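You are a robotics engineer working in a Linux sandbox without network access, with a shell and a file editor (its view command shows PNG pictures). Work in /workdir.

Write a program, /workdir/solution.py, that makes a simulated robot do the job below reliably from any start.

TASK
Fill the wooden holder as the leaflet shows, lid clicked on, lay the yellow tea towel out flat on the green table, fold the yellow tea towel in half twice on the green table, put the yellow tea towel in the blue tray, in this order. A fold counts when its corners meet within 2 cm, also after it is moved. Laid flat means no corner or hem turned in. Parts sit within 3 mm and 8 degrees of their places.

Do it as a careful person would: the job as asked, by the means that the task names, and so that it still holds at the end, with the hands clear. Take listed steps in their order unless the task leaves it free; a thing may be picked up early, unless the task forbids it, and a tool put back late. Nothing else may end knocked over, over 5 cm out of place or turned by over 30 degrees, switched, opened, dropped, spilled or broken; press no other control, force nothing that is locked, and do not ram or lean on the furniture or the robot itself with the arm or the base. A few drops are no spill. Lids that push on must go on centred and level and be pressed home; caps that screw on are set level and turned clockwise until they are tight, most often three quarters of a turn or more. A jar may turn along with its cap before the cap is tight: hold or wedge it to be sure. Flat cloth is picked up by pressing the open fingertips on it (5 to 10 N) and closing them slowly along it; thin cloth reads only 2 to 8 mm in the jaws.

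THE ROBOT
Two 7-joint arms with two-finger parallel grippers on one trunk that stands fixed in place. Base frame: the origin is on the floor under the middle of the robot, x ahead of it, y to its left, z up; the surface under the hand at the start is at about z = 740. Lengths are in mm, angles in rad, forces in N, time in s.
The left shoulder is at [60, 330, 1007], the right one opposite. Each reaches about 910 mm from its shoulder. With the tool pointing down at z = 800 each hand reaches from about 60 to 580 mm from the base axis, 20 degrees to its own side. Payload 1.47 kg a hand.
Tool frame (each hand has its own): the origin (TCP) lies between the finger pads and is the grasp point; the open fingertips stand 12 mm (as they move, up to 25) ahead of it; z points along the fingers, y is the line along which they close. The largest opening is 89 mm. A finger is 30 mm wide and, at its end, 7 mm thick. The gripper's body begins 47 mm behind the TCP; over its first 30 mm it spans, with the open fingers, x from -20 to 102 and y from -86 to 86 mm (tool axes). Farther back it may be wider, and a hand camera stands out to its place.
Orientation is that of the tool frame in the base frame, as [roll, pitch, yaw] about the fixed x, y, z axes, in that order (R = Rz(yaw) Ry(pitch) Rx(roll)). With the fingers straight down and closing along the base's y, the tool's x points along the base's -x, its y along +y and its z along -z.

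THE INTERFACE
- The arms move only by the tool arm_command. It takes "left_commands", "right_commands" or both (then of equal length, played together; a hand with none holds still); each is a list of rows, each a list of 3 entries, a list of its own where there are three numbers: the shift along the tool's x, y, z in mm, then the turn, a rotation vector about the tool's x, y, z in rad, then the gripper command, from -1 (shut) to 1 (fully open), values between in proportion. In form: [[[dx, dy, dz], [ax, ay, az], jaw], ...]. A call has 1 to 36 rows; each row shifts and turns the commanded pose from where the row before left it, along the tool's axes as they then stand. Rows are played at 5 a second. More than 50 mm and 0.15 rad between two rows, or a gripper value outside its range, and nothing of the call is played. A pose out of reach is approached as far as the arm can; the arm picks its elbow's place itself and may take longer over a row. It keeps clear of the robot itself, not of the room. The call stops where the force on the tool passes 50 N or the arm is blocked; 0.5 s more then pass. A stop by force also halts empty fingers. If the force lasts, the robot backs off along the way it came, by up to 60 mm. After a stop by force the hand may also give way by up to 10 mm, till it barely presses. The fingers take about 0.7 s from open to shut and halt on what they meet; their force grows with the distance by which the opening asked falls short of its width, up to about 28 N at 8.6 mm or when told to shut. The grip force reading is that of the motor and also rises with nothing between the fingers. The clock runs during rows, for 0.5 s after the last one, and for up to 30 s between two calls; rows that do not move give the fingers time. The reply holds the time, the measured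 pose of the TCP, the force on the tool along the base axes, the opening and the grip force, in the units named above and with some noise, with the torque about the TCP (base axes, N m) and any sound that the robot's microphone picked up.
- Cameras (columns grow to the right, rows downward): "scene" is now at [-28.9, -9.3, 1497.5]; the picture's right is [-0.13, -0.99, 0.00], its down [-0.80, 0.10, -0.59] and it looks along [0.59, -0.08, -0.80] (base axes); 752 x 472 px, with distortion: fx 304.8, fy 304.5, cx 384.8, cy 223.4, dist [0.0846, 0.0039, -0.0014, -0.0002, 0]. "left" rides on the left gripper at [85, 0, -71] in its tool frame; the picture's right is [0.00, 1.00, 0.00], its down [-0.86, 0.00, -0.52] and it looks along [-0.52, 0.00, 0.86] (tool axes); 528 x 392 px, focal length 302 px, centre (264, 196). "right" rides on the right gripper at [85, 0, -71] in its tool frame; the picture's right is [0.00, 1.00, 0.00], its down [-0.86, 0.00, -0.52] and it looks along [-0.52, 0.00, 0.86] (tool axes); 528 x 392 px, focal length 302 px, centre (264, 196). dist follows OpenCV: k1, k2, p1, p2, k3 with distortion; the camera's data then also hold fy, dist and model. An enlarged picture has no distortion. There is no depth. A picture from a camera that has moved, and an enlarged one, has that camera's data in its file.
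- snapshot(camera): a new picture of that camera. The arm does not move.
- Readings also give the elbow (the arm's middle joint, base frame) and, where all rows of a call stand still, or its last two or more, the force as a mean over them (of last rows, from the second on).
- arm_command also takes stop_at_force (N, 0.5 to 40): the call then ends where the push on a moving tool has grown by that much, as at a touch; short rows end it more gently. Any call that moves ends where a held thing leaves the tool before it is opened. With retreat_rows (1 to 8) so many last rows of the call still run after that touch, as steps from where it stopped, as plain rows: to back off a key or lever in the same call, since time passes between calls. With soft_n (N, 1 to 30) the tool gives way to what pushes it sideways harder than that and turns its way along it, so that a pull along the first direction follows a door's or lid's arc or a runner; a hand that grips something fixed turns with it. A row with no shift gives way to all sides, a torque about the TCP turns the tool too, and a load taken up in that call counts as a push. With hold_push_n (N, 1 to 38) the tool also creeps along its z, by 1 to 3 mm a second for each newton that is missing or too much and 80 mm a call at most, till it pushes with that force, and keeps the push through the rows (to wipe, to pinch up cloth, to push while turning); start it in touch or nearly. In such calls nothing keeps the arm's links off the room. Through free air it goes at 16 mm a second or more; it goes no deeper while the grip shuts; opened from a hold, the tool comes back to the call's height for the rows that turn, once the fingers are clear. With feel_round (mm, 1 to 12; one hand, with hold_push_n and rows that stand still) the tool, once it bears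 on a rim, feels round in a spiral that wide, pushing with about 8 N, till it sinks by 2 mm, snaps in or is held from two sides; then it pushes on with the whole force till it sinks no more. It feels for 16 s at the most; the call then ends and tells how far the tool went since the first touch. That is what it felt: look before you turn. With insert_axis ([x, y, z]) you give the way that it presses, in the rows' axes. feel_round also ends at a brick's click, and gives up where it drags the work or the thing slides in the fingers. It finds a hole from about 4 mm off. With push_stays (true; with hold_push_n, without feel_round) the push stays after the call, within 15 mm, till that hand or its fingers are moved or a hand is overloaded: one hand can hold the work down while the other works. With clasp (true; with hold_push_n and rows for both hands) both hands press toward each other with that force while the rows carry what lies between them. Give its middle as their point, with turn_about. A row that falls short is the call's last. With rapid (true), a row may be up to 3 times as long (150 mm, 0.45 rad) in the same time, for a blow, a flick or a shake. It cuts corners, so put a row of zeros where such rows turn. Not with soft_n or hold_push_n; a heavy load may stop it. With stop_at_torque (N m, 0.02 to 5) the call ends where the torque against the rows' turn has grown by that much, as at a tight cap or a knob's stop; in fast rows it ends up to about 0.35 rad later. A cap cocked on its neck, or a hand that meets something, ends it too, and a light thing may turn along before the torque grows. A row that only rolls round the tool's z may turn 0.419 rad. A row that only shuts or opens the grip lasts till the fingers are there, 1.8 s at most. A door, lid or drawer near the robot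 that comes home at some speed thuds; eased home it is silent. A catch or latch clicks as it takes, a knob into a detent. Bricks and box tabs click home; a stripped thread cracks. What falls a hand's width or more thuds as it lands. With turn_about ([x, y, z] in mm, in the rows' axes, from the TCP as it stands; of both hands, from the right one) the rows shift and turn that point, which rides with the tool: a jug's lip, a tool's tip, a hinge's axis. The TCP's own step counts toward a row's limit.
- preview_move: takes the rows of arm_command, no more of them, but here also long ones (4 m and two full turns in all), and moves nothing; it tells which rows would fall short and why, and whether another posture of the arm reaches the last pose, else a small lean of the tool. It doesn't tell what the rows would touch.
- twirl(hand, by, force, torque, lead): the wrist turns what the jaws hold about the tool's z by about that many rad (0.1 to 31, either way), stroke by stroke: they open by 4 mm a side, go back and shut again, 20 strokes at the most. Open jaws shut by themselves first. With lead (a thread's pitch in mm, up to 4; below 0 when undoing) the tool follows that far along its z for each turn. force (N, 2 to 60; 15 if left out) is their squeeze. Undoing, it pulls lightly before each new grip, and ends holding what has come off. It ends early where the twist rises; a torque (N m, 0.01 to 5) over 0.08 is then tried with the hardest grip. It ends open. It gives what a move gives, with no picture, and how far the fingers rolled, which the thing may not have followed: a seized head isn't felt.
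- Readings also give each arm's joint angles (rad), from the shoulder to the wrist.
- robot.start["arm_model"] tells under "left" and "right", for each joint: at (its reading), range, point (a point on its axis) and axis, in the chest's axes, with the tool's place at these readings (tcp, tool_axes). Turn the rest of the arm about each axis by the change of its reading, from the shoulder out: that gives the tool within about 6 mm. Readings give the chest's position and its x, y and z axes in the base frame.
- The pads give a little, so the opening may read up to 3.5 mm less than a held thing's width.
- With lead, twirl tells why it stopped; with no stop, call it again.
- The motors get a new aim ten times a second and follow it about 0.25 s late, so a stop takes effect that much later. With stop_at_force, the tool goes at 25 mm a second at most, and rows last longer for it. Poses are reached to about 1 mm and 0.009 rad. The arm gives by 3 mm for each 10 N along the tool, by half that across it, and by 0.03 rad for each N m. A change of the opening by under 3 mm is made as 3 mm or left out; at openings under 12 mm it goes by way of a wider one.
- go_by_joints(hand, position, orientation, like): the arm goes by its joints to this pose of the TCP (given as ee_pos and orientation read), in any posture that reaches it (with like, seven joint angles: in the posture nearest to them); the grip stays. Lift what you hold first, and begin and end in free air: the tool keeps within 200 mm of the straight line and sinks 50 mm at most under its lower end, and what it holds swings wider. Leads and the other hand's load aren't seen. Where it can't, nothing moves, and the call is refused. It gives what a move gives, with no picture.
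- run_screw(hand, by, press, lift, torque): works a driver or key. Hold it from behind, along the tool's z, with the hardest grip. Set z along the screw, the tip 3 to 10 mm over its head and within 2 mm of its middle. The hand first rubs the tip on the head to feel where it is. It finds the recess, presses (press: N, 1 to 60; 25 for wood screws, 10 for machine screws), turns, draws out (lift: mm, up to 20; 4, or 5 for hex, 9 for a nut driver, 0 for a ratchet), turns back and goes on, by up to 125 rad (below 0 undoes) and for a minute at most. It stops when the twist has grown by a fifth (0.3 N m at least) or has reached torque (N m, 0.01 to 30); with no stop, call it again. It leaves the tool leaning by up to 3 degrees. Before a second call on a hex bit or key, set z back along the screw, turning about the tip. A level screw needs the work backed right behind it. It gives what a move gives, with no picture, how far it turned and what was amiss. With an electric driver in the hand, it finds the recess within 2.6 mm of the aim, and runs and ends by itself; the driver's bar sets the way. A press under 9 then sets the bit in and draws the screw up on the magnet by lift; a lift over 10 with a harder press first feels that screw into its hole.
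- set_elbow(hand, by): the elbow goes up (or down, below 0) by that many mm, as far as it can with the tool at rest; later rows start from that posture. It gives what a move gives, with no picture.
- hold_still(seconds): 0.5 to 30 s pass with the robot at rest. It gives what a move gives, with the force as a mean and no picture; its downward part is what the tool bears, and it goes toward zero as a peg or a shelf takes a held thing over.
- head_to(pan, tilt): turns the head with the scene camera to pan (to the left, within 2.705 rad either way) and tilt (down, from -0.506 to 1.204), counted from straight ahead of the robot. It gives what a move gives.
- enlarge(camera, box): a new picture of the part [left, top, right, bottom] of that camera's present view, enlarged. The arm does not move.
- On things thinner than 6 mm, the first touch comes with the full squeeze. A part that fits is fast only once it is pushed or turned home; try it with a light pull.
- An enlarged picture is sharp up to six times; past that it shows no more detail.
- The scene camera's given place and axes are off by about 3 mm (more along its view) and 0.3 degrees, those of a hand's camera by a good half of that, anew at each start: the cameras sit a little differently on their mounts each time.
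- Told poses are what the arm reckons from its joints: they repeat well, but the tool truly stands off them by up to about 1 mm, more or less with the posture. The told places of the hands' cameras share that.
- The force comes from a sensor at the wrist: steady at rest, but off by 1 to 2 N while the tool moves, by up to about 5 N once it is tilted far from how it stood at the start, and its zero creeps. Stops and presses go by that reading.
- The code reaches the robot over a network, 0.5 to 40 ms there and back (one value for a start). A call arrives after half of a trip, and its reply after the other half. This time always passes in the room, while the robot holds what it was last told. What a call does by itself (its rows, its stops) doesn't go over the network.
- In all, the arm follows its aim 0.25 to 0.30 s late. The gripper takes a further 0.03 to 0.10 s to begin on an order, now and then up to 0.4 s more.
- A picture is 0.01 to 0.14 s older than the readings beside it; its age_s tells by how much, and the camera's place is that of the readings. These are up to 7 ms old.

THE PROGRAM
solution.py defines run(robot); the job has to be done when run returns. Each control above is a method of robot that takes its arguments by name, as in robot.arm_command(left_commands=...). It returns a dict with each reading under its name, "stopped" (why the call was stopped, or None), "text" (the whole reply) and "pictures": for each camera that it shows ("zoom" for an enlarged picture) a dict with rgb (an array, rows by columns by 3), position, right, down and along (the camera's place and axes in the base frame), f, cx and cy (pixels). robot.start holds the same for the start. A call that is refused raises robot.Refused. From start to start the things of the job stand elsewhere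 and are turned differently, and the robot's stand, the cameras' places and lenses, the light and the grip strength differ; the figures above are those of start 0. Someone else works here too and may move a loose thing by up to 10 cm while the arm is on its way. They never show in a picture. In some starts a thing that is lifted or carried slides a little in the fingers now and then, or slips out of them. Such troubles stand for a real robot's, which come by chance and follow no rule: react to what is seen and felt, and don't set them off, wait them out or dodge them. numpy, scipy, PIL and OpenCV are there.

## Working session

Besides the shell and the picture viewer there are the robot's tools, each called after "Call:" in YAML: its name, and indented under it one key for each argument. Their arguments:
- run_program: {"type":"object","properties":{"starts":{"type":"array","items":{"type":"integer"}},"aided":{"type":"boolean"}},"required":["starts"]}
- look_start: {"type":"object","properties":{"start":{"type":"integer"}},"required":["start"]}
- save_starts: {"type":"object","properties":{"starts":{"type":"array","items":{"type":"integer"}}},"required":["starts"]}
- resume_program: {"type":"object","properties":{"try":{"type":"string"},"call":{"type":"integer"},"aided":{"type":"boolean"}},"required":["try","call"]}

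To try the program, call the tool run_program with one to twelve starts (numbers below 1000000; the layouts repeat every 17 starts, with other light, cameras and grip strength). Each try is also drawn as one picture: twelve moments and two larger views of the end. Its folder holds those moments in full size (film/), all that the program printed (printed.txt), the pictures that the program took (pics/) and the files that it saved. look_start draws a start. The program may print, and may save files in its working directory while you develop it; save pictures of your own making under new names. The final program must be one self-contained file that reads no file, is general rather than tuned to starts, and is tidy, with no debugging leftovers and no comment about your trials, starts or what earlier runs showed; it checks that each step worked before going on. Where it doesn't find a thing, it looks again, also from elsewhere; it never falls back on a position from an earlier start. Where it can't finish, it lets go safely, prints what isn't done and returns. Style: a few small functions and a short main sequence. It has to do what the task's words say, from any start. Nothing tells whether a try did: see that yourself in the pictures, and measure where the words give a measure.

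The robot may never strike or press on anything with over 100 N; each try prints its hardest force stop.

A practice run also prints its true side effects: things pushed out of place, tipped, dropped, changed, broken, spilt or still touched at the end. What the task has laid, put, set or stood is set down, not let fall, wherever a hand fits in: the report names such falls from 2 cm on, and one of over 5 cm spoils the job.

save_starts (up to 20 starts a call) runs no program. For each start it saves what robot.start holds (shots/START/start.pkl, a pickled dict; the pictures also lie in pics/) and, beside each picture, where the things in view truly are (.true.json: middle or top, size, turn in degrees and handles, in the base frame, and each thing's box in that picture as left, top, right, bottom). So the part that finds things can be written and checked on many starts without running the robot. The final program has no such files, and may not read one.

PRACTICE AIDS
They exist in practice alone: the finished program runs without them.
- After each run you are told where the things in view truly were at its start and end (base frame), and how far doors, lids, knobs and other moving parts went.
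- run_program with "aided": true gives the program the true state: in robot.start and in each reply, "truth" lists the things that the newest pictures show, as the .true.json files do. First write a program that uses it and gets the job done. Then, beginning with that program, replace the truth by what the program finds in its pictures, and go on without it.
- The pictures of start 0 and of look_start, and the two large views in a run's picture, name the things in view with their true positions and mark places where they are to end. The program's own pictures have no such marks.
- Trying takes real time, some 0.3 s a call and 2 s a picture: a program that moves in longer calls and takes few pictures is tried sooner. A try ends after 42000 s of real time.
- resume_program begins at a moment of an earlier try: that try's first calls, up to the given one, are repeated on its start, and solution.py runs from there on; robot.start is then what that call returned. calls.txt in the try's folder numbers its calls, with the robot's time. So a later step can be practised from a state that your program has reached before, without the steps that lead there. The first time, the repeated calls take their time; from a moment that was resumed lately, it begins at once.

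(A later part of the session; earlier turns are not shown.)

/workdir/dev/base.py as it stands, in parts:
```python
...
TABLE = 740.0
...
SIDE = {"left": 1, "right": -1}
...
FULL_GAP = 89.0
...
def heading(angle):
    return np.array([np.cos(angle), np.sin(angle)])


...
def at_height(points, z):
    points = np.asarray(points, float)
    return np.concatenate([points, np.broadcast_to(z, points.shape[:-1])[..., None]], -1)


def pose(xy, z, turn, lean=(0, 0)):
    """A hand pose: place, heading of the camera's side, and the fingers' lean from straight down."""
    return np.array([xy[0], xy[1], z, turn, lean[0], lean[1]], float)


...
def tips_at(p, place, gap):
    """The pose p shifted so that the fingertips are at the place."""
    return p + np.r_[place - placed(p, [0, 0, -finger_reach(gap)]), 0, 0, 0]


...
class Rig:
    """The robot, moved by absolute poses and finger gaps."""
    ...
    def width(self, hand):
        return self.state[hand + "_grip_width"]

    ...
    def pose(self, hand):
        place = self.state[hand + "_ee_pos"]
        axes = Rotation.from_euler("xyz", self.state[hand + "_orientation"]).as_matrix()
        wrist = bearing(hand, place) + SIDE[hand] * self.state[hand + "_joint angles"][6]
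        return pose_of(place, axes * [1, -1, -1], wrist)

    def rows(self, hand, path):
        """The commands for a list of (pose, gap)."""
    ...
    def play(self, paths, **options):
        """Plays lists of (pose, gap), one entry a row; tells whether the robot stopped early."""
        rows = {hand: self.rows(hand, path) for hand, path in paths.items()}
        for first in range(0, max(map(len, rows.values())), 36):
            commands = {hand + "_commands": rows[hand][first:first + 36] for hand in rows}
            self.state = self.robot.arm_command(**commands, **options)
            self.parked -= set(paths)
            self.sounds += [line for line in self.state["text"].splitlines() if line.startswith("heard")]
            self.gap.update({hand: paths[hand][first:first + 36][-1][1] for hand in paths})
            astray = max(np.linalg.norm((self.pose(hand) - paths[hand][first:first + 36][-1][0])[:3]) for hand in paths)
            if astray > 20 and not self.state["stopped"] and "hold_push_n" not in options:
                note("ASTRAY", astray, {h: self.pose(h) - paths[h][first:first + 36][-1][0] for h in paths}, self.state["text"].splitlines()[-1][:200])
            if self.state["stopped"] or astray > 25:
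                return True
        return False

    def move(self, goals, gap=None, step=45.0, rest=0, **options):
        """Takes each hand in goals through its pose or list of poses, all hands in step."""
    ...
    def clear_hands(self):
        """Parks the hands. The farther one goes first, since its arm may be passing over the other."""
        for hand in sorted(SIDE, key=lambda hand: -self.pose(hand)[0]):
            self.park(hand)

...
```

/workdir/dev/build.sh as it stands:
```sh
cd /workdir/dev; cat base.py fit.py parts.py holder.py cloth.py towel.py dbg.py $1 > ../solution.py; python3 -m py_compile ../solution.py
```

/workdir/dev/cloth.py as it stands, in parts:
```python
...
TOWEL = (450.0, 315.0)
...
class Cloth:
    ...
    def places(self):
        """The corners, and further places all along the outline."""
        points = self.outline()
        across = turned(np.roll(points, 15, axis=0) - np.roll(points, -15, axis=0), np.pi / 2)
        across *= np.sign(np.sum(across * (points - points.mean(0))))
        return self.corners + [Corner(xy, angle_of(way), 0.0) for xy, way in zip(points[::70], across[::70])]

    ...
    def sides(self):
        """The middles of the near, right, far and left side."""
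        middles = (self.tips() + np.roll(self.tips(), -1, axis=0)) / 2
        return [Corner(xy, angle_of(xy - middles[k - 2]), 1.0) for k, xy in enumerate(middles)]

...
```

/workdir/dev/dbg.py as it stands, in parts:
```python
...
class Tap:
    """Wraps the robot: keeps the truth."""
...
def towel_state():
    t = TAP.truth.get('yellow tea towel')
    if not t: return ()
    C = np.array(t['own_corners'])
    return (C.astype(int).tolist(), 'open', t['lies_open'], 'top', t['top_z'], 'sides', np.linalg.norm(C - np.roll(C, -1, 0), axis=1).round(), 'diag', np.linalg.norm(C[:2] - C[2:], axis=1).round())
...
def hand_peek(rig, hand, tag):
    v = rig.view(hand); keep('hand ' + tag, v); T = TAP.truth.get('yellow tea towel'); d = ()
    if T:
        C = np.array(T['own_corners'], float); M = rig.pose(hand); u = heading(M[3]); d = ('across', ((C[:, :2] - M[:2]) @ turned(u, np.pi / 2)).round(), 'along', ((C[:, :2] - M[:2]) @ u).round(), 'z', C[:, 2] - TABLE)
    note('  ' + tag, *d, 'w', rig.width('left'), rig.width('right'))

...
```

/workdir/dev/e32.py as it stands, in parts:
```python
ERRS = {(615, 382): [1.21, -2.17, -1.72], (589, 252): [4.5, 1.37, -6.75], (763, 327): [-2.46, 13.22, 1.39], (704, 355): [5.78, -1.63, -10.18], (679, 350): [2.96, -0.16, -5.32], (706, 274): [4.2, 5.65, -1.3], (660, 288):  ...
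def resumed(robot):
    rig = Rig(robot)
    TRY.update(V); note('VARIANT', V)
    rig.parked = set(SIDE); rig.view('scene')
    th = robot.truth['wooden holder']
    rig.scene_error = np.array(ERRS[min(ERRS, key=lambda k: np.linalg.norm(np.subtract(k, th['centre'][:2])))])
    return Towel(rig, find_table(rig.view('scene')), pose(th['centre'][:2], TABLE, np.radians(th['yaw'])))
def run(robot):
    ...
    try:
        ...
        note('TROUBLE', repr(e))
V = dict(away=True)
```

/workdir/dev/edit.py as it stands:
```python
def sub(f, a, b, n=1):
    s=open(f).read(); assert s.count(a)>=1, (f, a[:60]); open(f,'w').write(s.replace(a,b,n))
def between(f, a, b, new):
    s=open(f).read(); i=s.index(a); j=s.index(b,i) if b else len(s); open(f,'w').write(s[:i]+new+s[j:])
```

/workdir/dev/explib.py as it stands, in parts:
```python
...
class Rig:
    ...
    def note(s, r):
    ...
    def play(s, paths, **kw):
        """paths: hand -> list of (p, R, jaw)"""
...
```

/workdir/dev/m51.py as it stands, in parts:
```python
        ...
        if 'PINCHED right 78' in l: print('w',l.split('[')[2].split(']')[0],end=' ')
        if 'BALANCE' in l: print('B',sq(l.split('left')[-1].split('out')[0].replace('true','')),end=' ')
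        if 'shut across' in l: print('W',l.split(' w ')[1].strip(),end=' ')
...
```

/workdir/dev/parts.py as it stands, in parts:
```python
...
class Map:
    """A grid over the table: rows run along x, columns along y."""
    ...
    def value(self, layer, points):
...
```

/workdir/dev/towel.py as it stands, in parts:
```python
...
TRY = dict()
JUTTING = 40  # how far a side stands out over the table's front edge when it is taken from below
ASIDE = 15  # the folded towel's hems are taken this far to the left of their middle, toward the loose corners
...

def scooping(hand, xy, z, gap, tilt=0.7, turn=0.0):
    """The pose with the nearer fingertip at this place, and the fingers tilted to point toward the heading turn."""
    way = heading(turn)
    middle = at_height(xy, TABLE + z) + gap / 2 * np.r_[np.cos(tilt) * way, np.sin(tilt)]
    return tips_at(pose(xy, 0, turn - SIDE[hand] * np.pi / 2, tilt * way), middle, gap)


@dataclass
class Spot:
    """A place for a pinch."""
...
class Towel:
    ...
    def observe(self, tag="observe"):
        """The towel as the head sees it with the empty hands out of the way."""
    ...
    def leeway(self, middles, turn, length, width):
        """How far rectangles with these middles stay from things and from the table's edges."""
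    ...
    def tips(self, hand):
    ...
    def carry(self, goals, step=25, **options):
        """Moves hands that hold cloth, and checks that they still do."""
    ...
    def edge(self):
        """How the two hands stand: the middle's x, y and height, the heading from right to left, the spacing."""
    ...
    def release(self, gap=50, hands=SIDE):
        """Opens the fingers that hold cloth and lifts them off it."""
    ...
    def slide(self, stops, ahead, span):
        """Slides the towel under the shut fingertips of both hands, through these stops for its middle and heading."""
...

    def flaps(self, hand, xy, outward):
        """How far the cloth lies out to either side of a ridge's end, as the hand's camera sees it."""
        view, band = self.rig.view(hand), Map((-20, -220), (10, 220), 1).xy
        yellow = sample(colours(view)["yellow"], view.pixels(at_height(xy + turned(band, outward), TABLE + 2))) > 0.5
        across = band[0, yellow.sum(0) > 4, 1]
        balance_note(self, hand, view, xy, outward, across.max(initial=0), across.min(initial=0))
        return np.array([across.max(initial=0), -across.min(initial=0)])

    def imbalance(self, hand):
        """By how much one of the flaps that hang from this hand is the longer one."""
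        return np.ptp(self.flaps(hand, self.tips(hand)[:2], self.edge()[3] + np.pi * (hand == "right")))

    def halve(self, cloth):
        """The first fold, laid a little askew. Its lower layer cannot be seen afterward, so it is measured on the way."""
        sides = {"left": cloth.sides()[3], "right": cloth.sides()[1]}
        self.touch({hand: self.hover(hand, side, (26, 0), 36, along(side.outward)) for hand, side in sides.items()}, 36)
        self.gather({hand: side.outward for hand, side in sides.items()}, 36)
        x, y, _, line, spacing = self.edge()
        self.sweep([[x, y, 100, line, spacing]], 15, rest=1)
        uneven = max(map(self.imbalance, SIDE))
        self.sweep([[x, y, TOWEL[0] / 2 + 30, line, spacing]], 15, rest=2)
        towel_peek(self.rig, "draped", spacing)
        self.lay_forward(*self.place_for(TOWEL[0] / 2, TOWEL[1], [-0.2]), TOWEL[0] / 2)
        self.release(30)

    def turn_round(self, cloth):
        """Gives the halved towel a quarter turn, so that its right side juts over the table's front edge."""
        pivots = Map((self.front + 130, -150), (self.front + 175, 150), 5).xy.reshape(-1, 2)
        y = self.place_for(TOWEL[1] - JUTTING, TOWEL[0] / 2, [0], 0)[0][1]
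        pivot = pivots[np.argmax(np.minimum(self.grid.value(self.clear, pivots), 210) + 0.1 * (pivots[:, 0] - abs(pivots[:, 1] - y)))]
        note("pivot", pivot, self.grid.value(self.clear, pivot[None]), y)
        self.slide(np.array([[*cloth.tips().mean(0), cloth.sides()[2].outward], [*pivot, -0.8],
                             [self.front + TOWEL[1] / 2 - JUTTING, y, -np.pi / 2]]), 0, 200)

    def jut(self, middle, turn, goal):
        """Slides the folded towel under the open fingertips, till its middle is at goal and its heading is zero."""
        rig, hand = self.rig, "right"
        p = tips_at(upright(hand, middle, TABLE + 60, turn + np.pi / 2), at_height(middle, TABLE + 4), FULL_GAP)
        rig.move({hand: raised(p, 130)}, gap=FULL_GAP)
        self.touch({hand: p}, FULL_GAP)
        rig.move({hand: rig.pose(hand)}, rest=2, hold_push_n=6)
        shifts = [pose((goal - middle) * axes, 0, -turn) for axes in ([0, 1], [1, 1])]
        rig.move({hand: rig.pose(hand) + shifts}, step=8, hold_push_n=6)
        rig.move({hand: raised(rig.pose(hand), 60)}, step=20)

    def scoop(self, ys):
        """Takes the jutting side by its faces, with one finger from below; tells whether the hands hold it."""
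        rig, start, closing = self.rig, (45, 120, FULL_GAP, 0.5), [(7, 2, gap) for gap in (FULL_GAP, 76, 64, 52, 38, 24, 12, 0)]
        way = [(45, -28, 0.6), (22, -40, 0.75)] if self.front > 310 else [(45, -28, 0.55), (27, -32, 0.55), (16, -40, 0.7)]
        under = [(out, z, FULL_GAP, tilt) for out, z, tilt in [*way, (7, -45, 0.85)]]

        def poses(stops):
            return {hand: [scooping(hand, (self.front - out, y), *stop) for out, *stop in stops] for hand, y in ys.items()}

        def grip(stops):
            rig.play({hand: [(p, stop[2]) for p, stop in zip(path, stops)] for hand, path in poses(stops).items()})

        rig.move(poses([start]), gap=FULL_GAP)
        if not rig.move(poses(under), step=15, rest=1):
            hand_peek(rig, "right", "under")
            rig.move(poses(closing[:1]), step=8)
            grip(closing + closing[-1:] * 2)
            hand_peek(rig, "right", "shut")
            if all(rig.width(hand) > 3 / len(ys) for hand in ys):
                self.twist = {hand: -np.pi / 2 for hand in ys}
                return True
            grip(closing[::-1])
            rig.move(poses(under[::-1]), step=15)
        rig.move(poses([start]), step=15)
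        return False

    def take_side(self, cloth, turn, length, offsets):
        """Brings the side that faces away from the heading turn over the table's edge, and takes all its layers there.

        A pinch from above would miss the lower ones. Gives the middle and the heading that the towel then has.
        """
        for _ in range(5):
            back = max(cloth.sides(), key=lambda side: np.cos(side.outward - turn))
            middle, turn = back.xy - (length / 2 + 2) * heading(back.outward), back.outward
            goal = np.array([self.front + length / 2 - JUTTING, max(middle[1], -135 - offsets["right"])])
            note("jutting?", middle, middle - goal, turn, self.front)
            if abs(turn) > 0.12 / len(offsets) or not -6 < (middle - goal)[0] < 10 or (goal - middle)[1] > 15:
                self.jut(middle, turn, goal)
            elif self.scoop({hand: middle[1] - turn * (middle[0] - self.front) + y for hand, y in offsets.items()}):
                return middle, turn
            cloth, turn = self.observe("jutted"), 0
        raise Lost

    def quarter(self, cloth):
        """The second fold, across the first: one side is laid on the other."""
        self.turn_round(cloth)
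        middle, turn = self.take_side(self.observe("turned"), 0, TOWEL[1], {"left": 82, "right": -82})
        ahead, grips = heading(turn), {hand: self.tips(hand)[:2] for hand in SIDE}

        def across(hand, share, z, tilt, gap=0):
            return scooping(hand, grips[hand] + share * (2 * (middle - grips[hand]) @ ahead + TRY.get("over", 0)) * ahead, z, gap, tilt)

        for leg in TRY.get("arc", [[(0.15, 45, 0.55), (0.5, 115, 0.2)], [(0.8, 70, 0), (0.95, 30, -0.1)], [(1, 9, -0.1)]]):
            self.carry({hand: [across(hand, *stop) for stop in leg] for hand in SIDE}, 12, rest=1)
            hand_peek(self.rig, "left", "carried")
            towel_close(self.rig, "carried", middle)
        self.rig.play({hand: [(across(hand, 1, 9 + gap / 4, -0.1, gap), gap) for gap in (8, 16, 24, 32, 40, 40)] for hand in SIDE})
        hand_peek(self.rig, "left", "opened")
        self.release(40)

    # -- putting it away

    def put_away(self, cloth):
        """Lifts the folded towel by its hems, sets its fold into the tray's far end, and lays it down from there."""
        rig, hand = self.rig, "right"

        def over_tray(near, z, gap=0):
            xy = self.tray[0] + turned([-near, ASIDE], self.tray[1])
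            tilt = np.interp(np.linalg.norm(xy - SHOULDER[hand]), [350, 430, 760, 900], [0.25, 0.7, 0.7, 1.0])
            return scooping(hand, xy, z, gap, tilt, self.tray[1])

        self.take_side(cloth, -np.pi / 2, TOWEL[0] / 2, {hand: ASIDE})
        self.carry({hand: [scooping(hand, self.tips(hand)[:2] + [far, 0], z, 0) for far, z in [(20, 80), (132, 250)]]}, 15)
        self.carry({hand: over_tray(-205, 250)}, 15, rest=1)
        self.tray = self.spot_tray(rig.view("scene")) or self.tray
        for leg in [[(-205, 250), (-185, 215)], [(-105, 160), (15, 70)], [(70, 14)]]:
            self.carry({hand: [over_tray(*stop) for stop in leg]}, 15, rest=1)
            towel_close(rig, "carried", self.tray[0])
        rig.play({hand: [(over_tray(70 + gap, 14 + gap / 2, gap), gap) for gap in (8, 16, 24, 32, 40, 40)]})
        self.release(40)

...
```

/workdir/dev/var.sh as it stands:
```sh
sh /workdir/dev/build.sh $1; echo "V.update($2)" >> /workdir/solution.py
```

View /workdir/view/m.png

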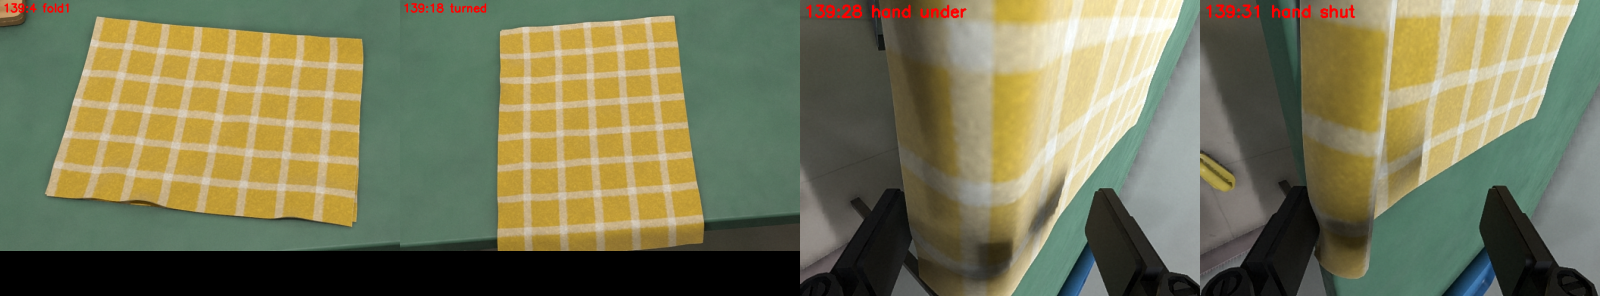

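```bash
cd /workdir/dev; python3 - <<'E'
from edit import *
f='towel.py'
between(f,'def scooping(','@dataclass\nclass Spot','''def scooping(camera, xy, z, gap, tilt=0.7, turn=0.0):
    """The pose with the nearer fingertip at this place, the fingers tilted toward the heading turn, and the camera on that side."""
    way = heading(turn)
    middle = at_height(xy, TABLE + z) + gap / 2 * np.r_[np.cos(tilt) * way, np.sin(tilt)]
    return tips_at(pose(xy, 0, turn + SIDE[camera] * np.pi / 2, tilt * way), middle, gap)


''')
sub(f,'return {hand: [scooping(hand, (self.front - out, y), *stop) for out, *stop in stops] for hand, y in ys.items()}',
'''return {hand: [scooping(hand if len(ys) > 1 else "left", (self.front - out, y), *stop) for out, *stop in stops]
                    for hand, y in ys.items()}''')
sub(f,'return scooping(hand, xy, z, gap, tilt, self.tray[1])','return scooping("left", xy, z, gap, tilt, self.tray[1])')
sub(f,'[scooping(hand, self.tips(hand)[:2] + [far, 0]','[scooping("left", self.tips(hand)[:2] + [far, 0]')
sub(f,'all(rig.width(hand) > 3 / len(ys) for hand in ys)','all(3 / len(ys) ** 2 < rig.width(hand) < 25 for hand in ys)')
sub(f,'''        rig.move(poses([start]), gap=FULL_GAP)
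        if not rig.move(poses(under), step=15, rest=1):''','''        if not rig.move(poses([start]), gap=FULL_GAP) and not rig.move(poses(under), step=15, rest=1):
            note([rig.state[hand + "_joint angles"] for hand in ys], [l for l in rig.state["text"].splitlines() if "allow" in l])''')
sub('base.py','self.state["text"].splitlines()[-1][:200])','[l[:200] for l in self.state["text"].splitlines() if "reach" in l])')
E
sh var.sh e32.py "dict()"; python3 lint.py | grep -v used
```

```text
(no output)
```

Call:
resume_program:
  try: "071_start139"
  call: 335
  aided: true

```text
start 139: the program ran to its end; ended at 706 s after 53 calls; force stops 0; side effects: none; picture: runs/077_start139/film.png
truly, at the start (base frame, mm): wooden holder middle [616.0, 383.0, 769.0], turned -88.0 degrees; large pastry ring middle [535.0, 178.0, 748.0], turned 67.0 degrees; medium pastry ring middle [455.0, 448.0, 748.0], turned 98.0 degrees; small pastry ring middle [446.0, 347.0, 748.0], turned -110.0 degrees; tiny pastry ring middle [418.0, 45.0, 748.0], turned -39.0 degrees; round cake stamp middle [367.0, 176.0, 765.0], turned 137.0 degrees; square cake stamp middle [359.0, 238.0, 765.0], turned -94.0 degrees; triangular cake stamp middle [361.0, 501.0, 765.0], turned 8.0 degrees; oblong cake stamp middle [356.0, 353.0, 765.0], turned 80.0 degrees; dye pot middle [342.0, 431.0, 755.0], turned -58.0 degrees; dye pot lid middle [288.0, 270.0, 746.0], turned -104.0 degrees; yellow tea towel middle [490.0, -31.0, 759.0], its own corners [[401.0, -83.0, 741.0], [493.0, -152.0, 749.0], [631.0, 34.0, 741.0], [475.0, 99.0, 741.0]], 27% lying open; green table top [615.0, -50.0, 740.0], turned -90.0 degrees; tray top [488.0, -502.0, 744.0], turned -84.0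 degrees
truly, at the end (base frame, mm): wooden holder middle [616.0, 384.0, 769.0], turned -87.0 degrees; large pastry ring middle [612.0, 462.0, 766.0], turned 98.0 degrees; medium pastry ring middle [611.0, 461.0, 776.0], turned 95.0 degrees; small pastry ring middle [612.0, 462.0, 786.0], turned -99.0 degrees; tiny pastry ring middle [612.0, 462.0, 796.0], turned 14.0 degrees; round cake stamp middle [589.0, 401.0, 775.0], turned 167.0 degrees; square cake stamp middle [639.0, 402.0, 775.0], turned -87.0 degrees; triangular cake stamp middle [587.0, 352.0, 775.0], turned 33.0 degrees; oblong cake stamp middle [642.0, 350.0, 775.0], turned 93.0 degrees; dye pot middle [620.0, 297.0, 765.0], turned -75.0 degrees; dye pot lid middle [620.0, 297.0, 781.0], turned -86.0 degrees; yellow tea towel middle [392.0, 6.0, 740.0], its own corners [[547.0, 116.0, 742.0], [243.0, 119.0, 724.0], [249.0, 112.0, 712.0], [549.0, 115.0, 741.0]], 48% lying open; green table top [615.0, -50.0, 740.0], turned -90.0 degrees; tray top [488.0, -502.0, 744.0], turned -84.0 degrees; blue tray middle [488.0, -502.0, 752.0], turned -84.0 degrees
```

```bash
cd /workdir/dev; python3 m51.py 077; sed -E 's/ open.*//' ../runs/077*/notes.txt | cut -c1-290 | sed -n 8,20p | grep -v "carried across"; python3 m19.py 4 400 077_start139:19:200:fold,turned,hand,tray
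```

```text
077_start139 [4: FOLD1 [4 7] TURNED [ 2 15] [53 706s] TROUBLE Lost() 
[20 626s] ASTRAY 85.6 {'left': array([-25.69,   0.83,  81.65,  -0.  ,  -0.32,   0.01]), 'right': array([-25.89,  -0.07,  80.05,  -0.01,  -0.33,  -0.  ])} ["left hand out of reach, approached as far as the arm can: row 6 (row 6: the arm would meet the robot's body; short by 14.0 mm and 0.0 
[25 635s] JUTTED area 66 [224. 287. 226. 283.] [0.76, 0.64, 0.25, 0.25] [[547, 116, 742], [243, 119, 724], [249, 112, 712], [549, 115, 741]]
[25 635s] jutting? [389.75   0.94] [-0.51  0.  ] -0.01 272.76
[27 644s] ASTRAY 85.65 {'left': array([-27.09,   0.24,  81.25,   0.  ,  -0.33,   0.  ]), 'right': array([-26.79,  -0.56,  81.25,  -0.  ,  -0.33,   0.  ])} ["left hand out of reach, approached as far as the arm can: row 6 (row 6: the arm would meet the robot's body; short by 15.0 mm and 0.0
[32 654s] JUTTED area 66 [224. 287. 226. 283.] [0.76, 0.62, 0.25, 0.25] [[547, 116, 742], [243, 119, 724], [249, 112, 712], [549, 115, 741]]
[32 654s] jutting? [389.74   0.95] [-0.52  0.  ] -0.01 272.76
[34 662s] ASTRAY 85.55 {'left': array([-26.79,  -0.65,  80.25,  -0.  ,  -0.33,  -0.  ]), 'right': array([-26.79,   0.55,  81.25,   0.01,  -0.32,   0.01])} ["left hand out of reach, approached as far as the arm can: row 6 (row 6: the arm would meet the robot's body; short by 13.0 mm and 0.0
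[39 671s] JUTTED area 66 [224. 287. 226. 283.] [0.77, 0.64, 0.25, 0.25] [[547, 116, 742], [243, 119, 724], [249, 112, 712], [549, 115, 741]]
[39 671s] jutting? [389.72   0.97] [-0.54  0.  ] -0.01 272.76
[41 679s] ASTRAY 86.57 {'left': array([-27.09,  -0.99,  81.25,  -0.  ,  -0.33,  -0.01]), 'right': array([-26.99,   0.11,  82.25,  -0.  ,  -0.33,   0.  ])} ["left hand out of reach, approached as far as the arm can: row 6 (row 6: the arm would meet the robot's body; short by 13.0 mm and 0.0
[46 688s] JUTTED area 66 [224. 287. 227. 283.] [0.77, 0.64, 0.25, 0.25] [[547, 116, 742], [243, 119, 724], [249, 112, 712], [549, 115, 741]]
[46 688s] jutting? [389.8    1.15] [-0.46  0.  ] -0.01 272.76
[48 697s] ASTRAY 84.16 {'left': array([-26.79,  -0.3 ,  79.75,  -0.  ,  -0.33,   0.  ]), 'right': array([-26.29,   0.6 ,  79.95,   0.  ,  -0.32,  -0.  ])} ["left hand out of reach, approached as far as the arm can: row 6 (row 6: the arm would meet the robot's body; short by 13.0 mm and 0.0Traceback (most recent call last):
  File "/workdir/dev/m19.py", line 11, in <module>
    mont(ims,'/workdir/view/m.png',int(sys.argv[1]),int(sys.argv[2]))
    ~~~~^^^^^^^^^^^^^^^^^^^^^^^^^^^^^^^^^^^^^^^^^^^^^^^^^^^^^^^^^^^^^
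  File "/workdir/dev/mont.py", line 14, in mont
    cv2.imwrite(out,np.vstack(rows))
                    ~~~~~~~~~^^^^^^
    return _nx.concatenate(arrs, 0, dtype=dtype, casting=casting)
           ~~~~~~~~~~~~~~~^^^^^^^^^^^^^^^^^^^^^^^^^^^^^^^^^^^^^^^
ValueError: need at least one array to concatenate
```

View /workdir/view/m.png

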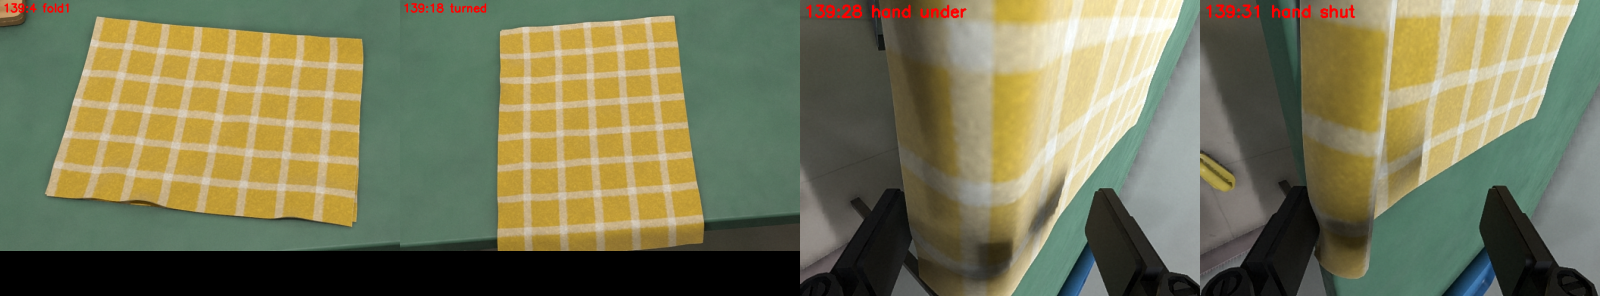

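```bash
cd /workdir; cat > dev/e31.py <<'E'
def run(robot):
    import re
    robot = Tap(robot); rig = Rig(robot)
    rig.clear_hands()
    front = 272.7
    note([np.round(j['range'], 2).tolist() for j in robot.start['arm_model']['right']['joints']] if 'arm_model' in robot.start and 'joints' in robot.start['arm_model']['right'] else '')
    zs = np.arange(100, -61, -5)
    def P(h, x, y, z, tilt, splay, gap=89): return scooping(h, (x, y * SIDE[h]), z, gap, tilt, -splay * SIDE[h])
    for hands in (['right'], ['left', 'right']):
        rig.move({h: P(h, front - 45, 85, 120, 0.5, 0) for h in hands}, gap=89)
        note(hands, rig.state['right_joint angles'], rig.state['right_elbow'], [l for l in rig.state['text'].splitlines() if 'allow' in l][-1:])
        for y in (85, 130, 40) if len(hands) == 1 else (85,):
            for splay in (0, 0.15, 0.3, 0.5):
                out = []
                for o, tilt in [(45, 0.3), (45, 0.5), (27, 0.4), (27, 0.55), (16, 0.7), (7, 0.6), (7, 0.85), (-5, 0.6), (-43, 0.85)]:
                    t = robot.preview_move(**{h + '_commands': rig.rows(h, [(P(h, front - o, y, z, tilt, splay), 89) for z in zs]) for h in hands})['text']
                    m = re.search(r'row (\d+)', t)
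                    out.append(' ok' if not m else '%3d' % (zs[int(m.group(1)) - 1] + 5) + ('b' if 'body' in t else 'o' if 'other' in t.split('posture')[0][:-8] else 'r'))
                note('%4d %4.2f' % (y, splay), *out)
E
sh dev/build.sh e31.py
```

```text
(no output)
```

Call:
resume_program:
  try: "072_start139"
  call: 2

```text
start 139: the program ran to its end; ended at 22 s after 148 calls; force stops 0; side effects: none; picture: runs/078_start139/film.png
truly, at the start (base frame, mm): wooden holder middle [616.0, 383.0, 769.0], turned -88.0 degrees; large pastry ring middle [535.0, 178.0, 748.0], turned 67.0 degrees; medium pastry ring middle [455.0, 448.0, 748.0], turned 98.0 degrees; small pastry ring middle [446.0, 347.0, 748.0], turned -110.0 degrees; tiny pastry ring middle [418.0, 45.0, 748.0], turned -39.0 degrees; round cake stamp middle [367.0, 176.0, 765.0], turned 137.0 degrees; square cake stamp middle [359.0, 238.0, 765.0], turned -94.0 degrees; triangular cake stamp middle [361.0, 501.0, 765.0], turned 8.0 degrees; oblong cake stamp middle [356.0, 353.0, 765.0], turned 80.0 degrees; dye pot middle [342.0, 431.0, 755.0], turned -58.0 degrees; dye pot lid middle [288.0, 270.0, 746.0], turned -104.0 degrees; yellow tea towel middle [490.0, -31.0, 759.0], its own corners [[401.0, -83.0, 741.0], [493.0, -152.0, 749.0], [631.0, 34.0, 741.0], [475.0, 99.0, 741.0]], 27% lying open; green table top [615.0, -50.0, 740.0], turned -90.0 degrees; tray top [488.0, -502.0, 744.0], turned -84.0 degrees
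truly, at the end (base frame, mm): wooden holder middle [616.0, 383.0, 769.0], turned -88.0 degrees; large pastry ring middle [535.0, 178.0, 748.0], turned 67.0 degrees; medium pastry ring middle [455.0, 448.0, 748.0], turned 98.0 degrees; small pastry ring middle [446.0, 347.0, 748.0], turned -110.0 degrees; tiny pastry ring middle [418.0, 45.0, 748.0], turned -39.0 degrees; round cake stamp middle [367.0, 176.0, 765.0], turned 137.0 degrees; square cake stamp middle [359.0, 238.0, 765.0], turned -94.0 degrees; triangular cake stamp middle [361.0, 501.0, 765.0], turned 8.0 degrees; oblong cake stamp middle [356.0, 353.0, 765.0], turned 80.0 degrees; dye pot middle [342.0, 431.0, 755.0], turned -58.0 degrees; dye pot lid middle [288.0, 270.0, 746.0], turned -104.0 degrees; yellow tea towel middle [490.0, -31.0, 759.0], its own corners [[401.0, -83.0, 741.0], [493.0, -152.0, 749.0], [631.0, 34.0, 741.0], [475.0, 99.0, 741.0]], 27% lying open; green table top [615.0, -50.0, 740.0], turned -90.0 degrees; tray top [488.0, -502.0, 744.0], turned -84.0 degrees
```

```bash
cd /workdir; cut -d']' -f2- runs/078*/notes.txt | cut -c1-220
```

```text
 
 ['right'] [0.129, -1.136, 1.162, 2.869, 0.817, 0.806, 2.094] [-200.8, -314.9, 1149.1] ["right joints allow a turn about the tool's z of: [1.222, -6.283]"]
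   85 0.00  ok  40b  ok  45b  85b  50b 105b  40b 105b
   85 0.15  ok  35b  ok  45b  90b  55b 105b  45b 105b
   85 0.30  ok  35b  ok  45b  85b  55b 105b  50b 105b
   85 0.50  ok  35b  ok  50b  90b  60b 105b  60b 105b
  130 0.00   0b  50b  15b  55b 100b  65b 105b  65b 105b
  130 0.15   0b  40b  15b  50b  90b  60b 105b  60b 105b
  130 0.30  -5b  35b  15b  50b  85r  60b 105r  60b 105b
  130 0.50  ok  40b  20b  50b  80b  65b 105r  65b 105b
   40 0.00  ok -40b  ok  ok  ok  ok  ok  ok  ok
   40 0.15  ok -40b  ok  ok  ok  ok 100b  ok  ok
   40 0.30  ok -40b  ok  ok  60b  ok 105b  ok  ok
   40 0.50  ok -45b  ok  ok  75b  ok 105b  ok  ok
 ['left', 'right'] [0.124, -1.129, 1.171, 2.871, 0.822, 0.798, 2.093] [-200.0, -313.8, 1150.9] ["right joints allow a turn about the tool's z of: [1.222, -6.283]"]
   85 0.00  ok  40b  ok  50b  90b  55b 105b  45b 105b
   85 0.15  ok  40b  ok  45b  90b  55b 105b  50b 105b
   85 0.30  ok  35b  ok  45b  85b  55b 105b  50b 105b
   85 0.50  ok  40b  ok  50b  90b  65b 105b  60b 105b
```

```bash
cd /workdir/dev; python3 - <<'E'
from edit import *
f='towel.py'
between(f,'    def turn_round(','    def jut(','''    def turn_round(self, cloth):
        """Gives the halved towel a quarter turn, so that its right side juts over the table's front edge."""
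        old, goals = cloth.tips().mean(0), Map((self.front + TOWEL[1] / 2 - JUTTING, -120), (self.front + 118, 121), 5).xy[0]
        awkward = abs(abs(goals[:, 1]) - 55)  # the wrists must fit between the shoulders
        worth = np.minimum(self.leeway(goals + [40, 0], 0, TOWEL[1] - 76, TOWEL[0] / 2), 25) - 0.03 * abs(goals - old)[:, 1]
        goal = goals[np.argmax(worth - 0.1 * awkward - 100 * (awkward > 0.7 * (self.front - 255)))]
        pivots = Map((self.front + 130, -150), (self.front + 175, 150), 5).xy.reshape(-1, 2)
        worth = np.minimum(self.grid.value(self.clear, pivots), 210) + 0.1 * (pivots[:, 0] - abs(pivots - goal)[:, 1])
        note("pivot", pivots[worth.argmax()], self.grid.value(self.clear, pivots[worth.argmax()][None]), goal, self.leeway(goal + [40, 0], 0, TOWEL[1] - 76, TOWEL[0] / 2))
        self.slide(np.array([[*old, cloth.sides()[2].outward], [*pivots[worth.argmax()], -0.8], [*goal, -np.pi / 2]]), 0, 200)

''')
sub(f,'''return {hand: [scooping(hand if len(ys) > 1 else "left", (self.front - out, y), *stop) for out, *stop in stops]
                    for hand, y in ys.items()}''','return {hand: [scooping(camera, (self.front - out, y), *stop) for out, *stop in stops] for hand, y in ys.items()}')
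sub(f,'''
        def poses(stops):''','''        camera = "right" if ys.get("left", -np.inf) > -ys["right"] else "left"

        def poses(stops):''')
sub(f,'self.twist = {hand: -np.pi / 2 for hand in ys}','self.twist = {hand: (SIDE[camera] - SIDE[hand]) * np.pi / 2 for hand in ys}')
sub(f,'''            return scooping(hand, grips[hand] +''','''            return scooping(camera, grips[hand] +''')
sub(f,'''
        def across(''','''        camera = "left" if self.rig.pose("left")[3] > 0 else "right"

        def across(''')
sub(f,'''            note([rig.state[hand + "_joint angles"] for hand in ys], [l for l in rig.state["text"].splitlines() if "allow" in l])\n''','')
sub(f,'-135 - offsets["right"]','-140 - offsets["right"]')
E
sh var.sh e32.py "dict()"; python3 lint.py | grep -v used
```

```text
(no output)
```

Call:
resume_program:
  try: "071_start139"
  call: 335
  aided: true

```text
start 139: the program ran to its end; ended at 653 s after 46 calls; force stops 0; side effects: none; picture: runs/079_start139/film.png
truly, at the start (base frame, mm): wooden holder middle [616.0, 383.0, 769.0], turned -88.0 degrees; large pastry ring middle [535.0, 178.0, 748.0], turned 67.0 degrees; medium pastry ring middle [455.0, 448.0, 748.0], turned 98.0 degrees; small pastry ring middle [446.0, 347.0, 748.0], turned -110.0 degrees; tiny pastry ring middle [418.0, 45.0, 748.0], turned -39.0 degrees; round cake stamp middle [367.0, 176.0, 765.0], turned 137.0 degrees; square cake stamp middle [359.0, 238.0, 765.0], turned -94.0 degrees; triangular cake stamp middle [361.0, 501.0, 765.0], turned 8.0 degrees; oblong cake stamp middle [356.0, 353.0, 765.0], turned 80.0 degrees; dye pot middle [342.0, 431.0, 755.0], turned -58.0 degrees; dye pot lid middle [288.0, 270.0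, 746.0], turned -104.0 degrees; yellow tea towel middle [490.0, -31.0, 759.0], its own corners [[401.0, -83.0, 741.0], [493.0, -152.0, 749.0], [631.0, 34.0, 741.0], [475.0, 99.0, 741.0]], 27% lying open; green table top [615.0, -50.0, 740.0], turned -90.0 degrees; tray top [488.0, -502.0, 744.0], turned -84.0 degrees
truly, at the end (base frame, mm): wooden holder middle [616.0, 384.0, 769.0], turned -87.0 degrees; large pastry ring middle [612.0, 462.0, 766.0], turned 98.0 degrees; medium pastry ring middle [611.0, 461.0, 776.0], turned 95.0 degrees; small pastry ring middle [612.0, 462.0, 786.0], turned -99.0 degrees; tiny pastry ring middle [612.0, 462.0, 796.0], turned 14.0 degrees; round cake stamp middle [589.0, 401.0, 775.0], turned 167.0 degrees; square cake stamp middle [639.0, 402.0, 775.0], turned -87.0 degrees; triangular cake stamp middle [587.0, 352.0, 775.0], turned 33.0 degrees; oblong cake stamp middle [642.0, 350.0, 775.0], turned 93.0 degrees; dye pot middle [620.0, 297.0, 765.0], turned -75.0 degrees; dye pot lid middle [620.0, 297.0, 781.0], turned -86.0 degrees; yellow tea towel middle [475.0, 58.0, 744.0], its own corners [[540.0, 170.0, 742.0], [565.0, 163.0, 741.0], [501.0, 163.0, 754.0], [542.0, 168.0, 741.0]], 26% lying open; green table top [615.0, -50.0, 740.0], turned -90.0 degrees; tray top [488.0, -502.0, 744.0], turned -84.0 degrees; blue tray middle [488.0, -502.0, 752.0], turned -84.0 degrees
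```

```bash
cd /workdir/dev; python3 m51.py 079; sed -E 's/ open.*//' ../runs/079*/notes.txt | cut -c1-200 | sed -n 3,22p | grep -v "carried across"; python3 m19.py 4 400 079_start139:19:200:fold,turned,hand,tray
```

```text
079_start139 [4: FOLD1 [4 7] TURNED [ 3 15] W 12.0 3.6 
    FOLD2 38 [227 149 215 163.] x[64 41 39 0] y[0 5 7 0] GAP 65 64 True [0.42, 0.54, 0.09, 0.28] 1654.69 
[4 589s] pivot [442.76  55.  ] [249.12] [390.26  55.  ] [38.]
[11 609s] SLID [-40.49  12.42  -1.39] [array([ 0.77, -1.06,  2.1 , -0.  ,  0.01, -0.  ]), array([1.91, 0.76, 1.9 , 0.  , 0.01, 0.  ])] [array([-0.9,  1.7,  7. ]), array([ 1.6, -0.1,  8.8])]
[18 616s] TURNED area 66 [224. 285. 226. 283.] [0.77, 0.64, 0.28, 0.25] [[547, 169, 742], [243, 174, 724], [250, 168, 712], [550, 168, 741]]
[18 616s] jutting? [388.73  55.96] [-1.53  0.  ] -0.01 272.76
[21 627s]   under across [262. -42. -35. 265.] along [-193. -198. -192. -192.] z [  2. -16. -28.   1.] w 88.8 88.8
[24 632s]   shut across [286. -11.   0. 288.] along [-195. -190. -189. -194.] z [ 2. 23. 13.  1.] w 12.0 3.6
[27 636s]   carried [[537, 170, 742], [378, 165, 885], [382, 164, 871], [539, 169, 741]]
[31 640s]   carried [[537, 170, 742], [501, 161, 807], [499, 162, 789], [540, 169, 741]]
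[35 641s]   carried [[540, 170, 742], [514, 160, 786], [511, 161, 768], [542, 168, 741]]
[38 643s]  
[38 643s]    release at [array([534.61, 135.51,  16.02]), array([528.59, -27.44,  15.42])]
[46 653s] FOLD2 area 38 [227. 149. 215. 163.] [0.54, 0.42, 0.28, 0.09] [[540, 170, 742], [565, 163, 741], [501, 163, 754], [542, 168, 741]]
[46 653s] folded? 2 True [0.42, 0.54, 0.09, 0.28] 1654.69
```

View /workdir/view/m.png

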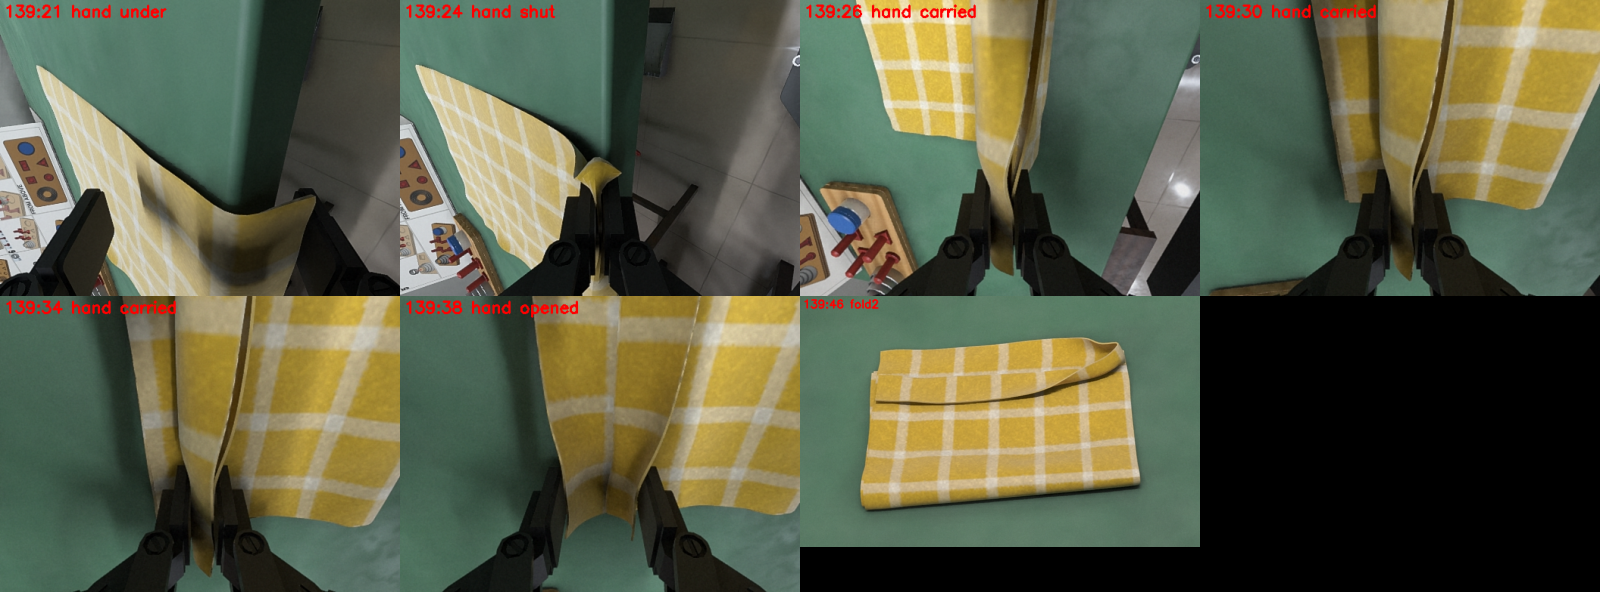

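```bash
cd /workdir/dev; python3 - <<'E'
from edit import *
f='towel.py'
between(f,'    def quarter(','    # -- putting it away','''    def quarter(self, cloth):
        """The second fold, across the first: one side is laid on the other."""
        self.turn_round(cloth)
        rig, turn = self.rig, self.take_side(self.observe("turned"), 0, TOWEL[1], {"left": 82, "right": -82})
        camera, ahead = "left" if rig.pose("left")[3] > 0 else "right", heading(turn)

        def poses(places, stops):
            return {hand: [scooping(camera, xy + far * ahead, *stop) for far, *stop in stops] for hand, xy in places.items()}

        self.carry(poses({hand: self.tips(hand)[:2] for hand in SIDE}, TRY["up"]), 12, rest=1)
        ends = {hand: self.tips(hand)[:2] + self.flaps(hand, turn - np.pi / 2)[0] * ahead for hand in SIDE}
        note("ends", ends, *towel_state()[:1])
        self.carry(poses(ends, TRY["down"]), 12, rest=1)
        hand_peek(rig, "left", "carried")
        note("laid", self.tips("left"), *towel_state()[:1])
        far, z, _, tilt = TRY["down"][-1]
        opening = [(far + TRY["wipe"] * max(gap - 16, 0), z + gap * np.sin(-tilt), gap, tilt) for gap in (8, 16, 24, 32, 40, 40)]
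        rig.play({hand: [(p, stop[2]) for p, stop in zip(path, opening)] for hand, path in poses(ends, opening).items()})
        hand_peek(rig, "left", "opened")
        self.release(40)

''')
sub(f,'return middle, turn\n','return turn\n')
sub(f,'Gives the middle and the heading that','Gives the heading that')
between(f,'    def flaps(','        yellow = sample','''    def flaps(self, hand, outward):
        """How far the cloth lies out to the left and the right of the held place, as the hand's camera sees it."""
        view, xy, band = self.rig.view(hand), self.tips(hand)[:2], Map((-20, -220), (10, 220), 1).xy
''')
between(f,'    def imbalance(','    def halve(','')
sub(f,'uneven = max(map(self.imbalance, SIDE))','uneven = max(np.ptp(self.flaps(hand, side.outward)) for hand, side in sides.items())')
sub(f,'[(7, 2, gap) for gap in','[(TRY["out"][len(ys) - 1], 2, gap) for gap in')
sub(f,'JUTTING = 40','JUTTING = 33')
sub(f,'Map((self.front + TOWEL[1] / 2 - JUTTING, -120), (self.front + 118, 121), 5).xy[0]','np.array([[self.front + TOWEL[1] / 2 - JUTTING, y] for y in range(-120, 121, 5)])')
sub('m51.py',"        if 'BALANCE' in l:","        if ' ends ' in l or ' laid ' in l: print(sq(l.split('] ',1)[1].replace('array','')),end=' ')\n        if 0:")
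sub('e32.py','V = dict(away=True)','V = dict(away=True, out=(9, 9), up=[(37, 35, 0, 0.4), (125, 100, 0, -0.05)], down=[(-85, 55, 0, -0.3), (-45, 20, 0, -0.35), (-21, 9, 0, -0.35)], wipe=0.8)')
E
sh var.sh e32.py "dict()"; python3 lint.py | grep -v used
```

```text
(no output)
```

Call:
resume_program:
  try: "071_start139"
  call: 335
  aided: true

```text
start 139: the program ran to its end; ended at 722 s after 75 calls; force stops 0; side effects: none; picture: runs/080_start139/film.png
truly, at the start (base frame, mm): wooden holder middle [616.0, 383.0, 769.0], turned -88.0 degrees; large pastry ring middle [535.0, 178.0, 748.0], turned 67.0 degrees; medium pastry ring middle [455.0, 448.0, 748.0], turned 98.0 degrees; small pastry ring middle [446.0, 347.0, 748.0], turned -110.0 degrees; tiny pastry ring middle [418.0, 45.0, 748.0], turned -39.0 degrees; round cake stamp middle [367.0, 176.0, 765.0], turned 137.0 degrees; square cake stamp middle [359.0, 238.0, 765.0], turned -94.0 degrees; triangular cake stamp middle [361.0, 501.0, 765.0], turned 8.0 degrees; oblong cake stamp middle [356.0, 353.0, 765.0], turned 80.0 degrees; dye pot middle [342.0, 431.0, 755.0], turned -58.0 degrees; dye pot lid middle [288.0, 270.0, 746.0], turned -104.0 degrees; yellow tea towel middle [490.0, -31.0, 759.0], its own corners [[401.0, -83.0, 741.0], [493.0, -152.0, 749.0], [631.0, 34.0, 741.0], [475.0, 99.0, 741.0]], 27% lying open; green table top [615.0, -50.0, 740.0], turned -90.0 degrees; tray top [488.0, -502.0, 744.0], turned -84.0 degrees
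truly, at the end (base frame, mm): wooden holder middle [616.0, 384.0, 769.0], turned -87.0 degrees; large pastry ring middle [612.0, 462.0, 766.0], turned 98.0 degrees; medium pastry ring middle [611.0, 461.0, 776.0], turned 95.0 degrees; small pastry ring middle [612.0, 462.0, 786.0], turned -99.0 degrees; tiny pastry ring middle [612.0, 462.0, 796.0], turned 14.0 degrees; round cake stamp middle [589.0, 401.0, 775.0], turned 167.0 degrees; square cake stamp middle [639.0, 402.0, 775.0], turned -87.0 degrees; triangular cake stamp middle [587.0, 352.0, 775.0], turned 33.0 degrees; oblong cake stamp middle [642.0, 350.0, 775.0], turned 93.0 degrees; dye pot middle [620.0, 297.0, 765.0], turned -75.0 degrees; dye pot lid middle [620.0, 297.0, 781.0], turned -86.0 degrees; yellow tea towel middle [499.0, -499.0, 748.0], its own corners [[378.0, -439.0, 746.0], [381.0, -440.0, 748.0], [384.0, -442.0, 750.0], [380.0, -438.0, 745.0]], 26% lying open; green table top [615.0, -50.0, 740.0], turned -90.0 degrees; tray top [488.0, -502.0, 744.0], turned -84.0 degrees; blue tray middle [488.0, -502.0, 752.0], turned -84.0 degrees
```

```bash
cd /workdir/dev; python3 m51.py 080; grep -E "jutting|ASTRAY|under|shut" ../runs/080*/notes.txt | cut -c1-150; python3 m19.py 4 400 080_start139:19:200:fold,turned,hand,tray
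```

```text
080_start139 [4: FOLD1 [4 7] TURNED [2 9] W 2.8 2.8 ends {'left': ([543.89, 138.09]), 'right': ([549.87, -24.83])} [[552, 173, 742], [392, 167, 868], [391, 163, 869], [554, 172, 741]] laid [522.59 139.49 8.42] [[553, 173, 742], [533, 168, 777], [533, 164, 778], [556, 172, 741]] 
    FOLD2 37 [229 156 226 151.] x[5 2 1 0] y[4 6 4 0] GAP 8 6 True [0.64, 0.59, 0.7, 0.66] 0.0 W 40.0 4.5 
    TRAY 39 [159 235 168 228.] x[2 0 3 6] y[4 3 2 0] GAP 7 6 
[18 616s] jutting? [395.74  56.64] [-1.52  0.  ] -0.0 272.76
[21 627s]   under across [266. -43. -45. 268.] along [-199. -198. -191. -198.] z [  2.  -8. -14.   1.] w 88.8 88.8
[24 632s]   shut across [299.  -5.  -5. 301.] along [-200. -192. -188. -198.] z [ 2. 28. 26.  1.] w 2.8 2.8
[39 652s] jutting? [483.33  56.5 ] [131.06   0.  ] -1.53 272.76
[49 673s] jutting? [356.33  55.77] [4.07 0.  ] 0.0 272.76
[52 684s]   under across [40. 41. 38. 38.] along [63. 62. 61. 66.] z [ -9.  -4.   2. -10.] w 40.0 88.8
[55 689s]   shut across [10.  0. -8.  8.] along [59. 59. 56. 62.] z [14. 27. 34. 12.] w 40.0 4.5
```

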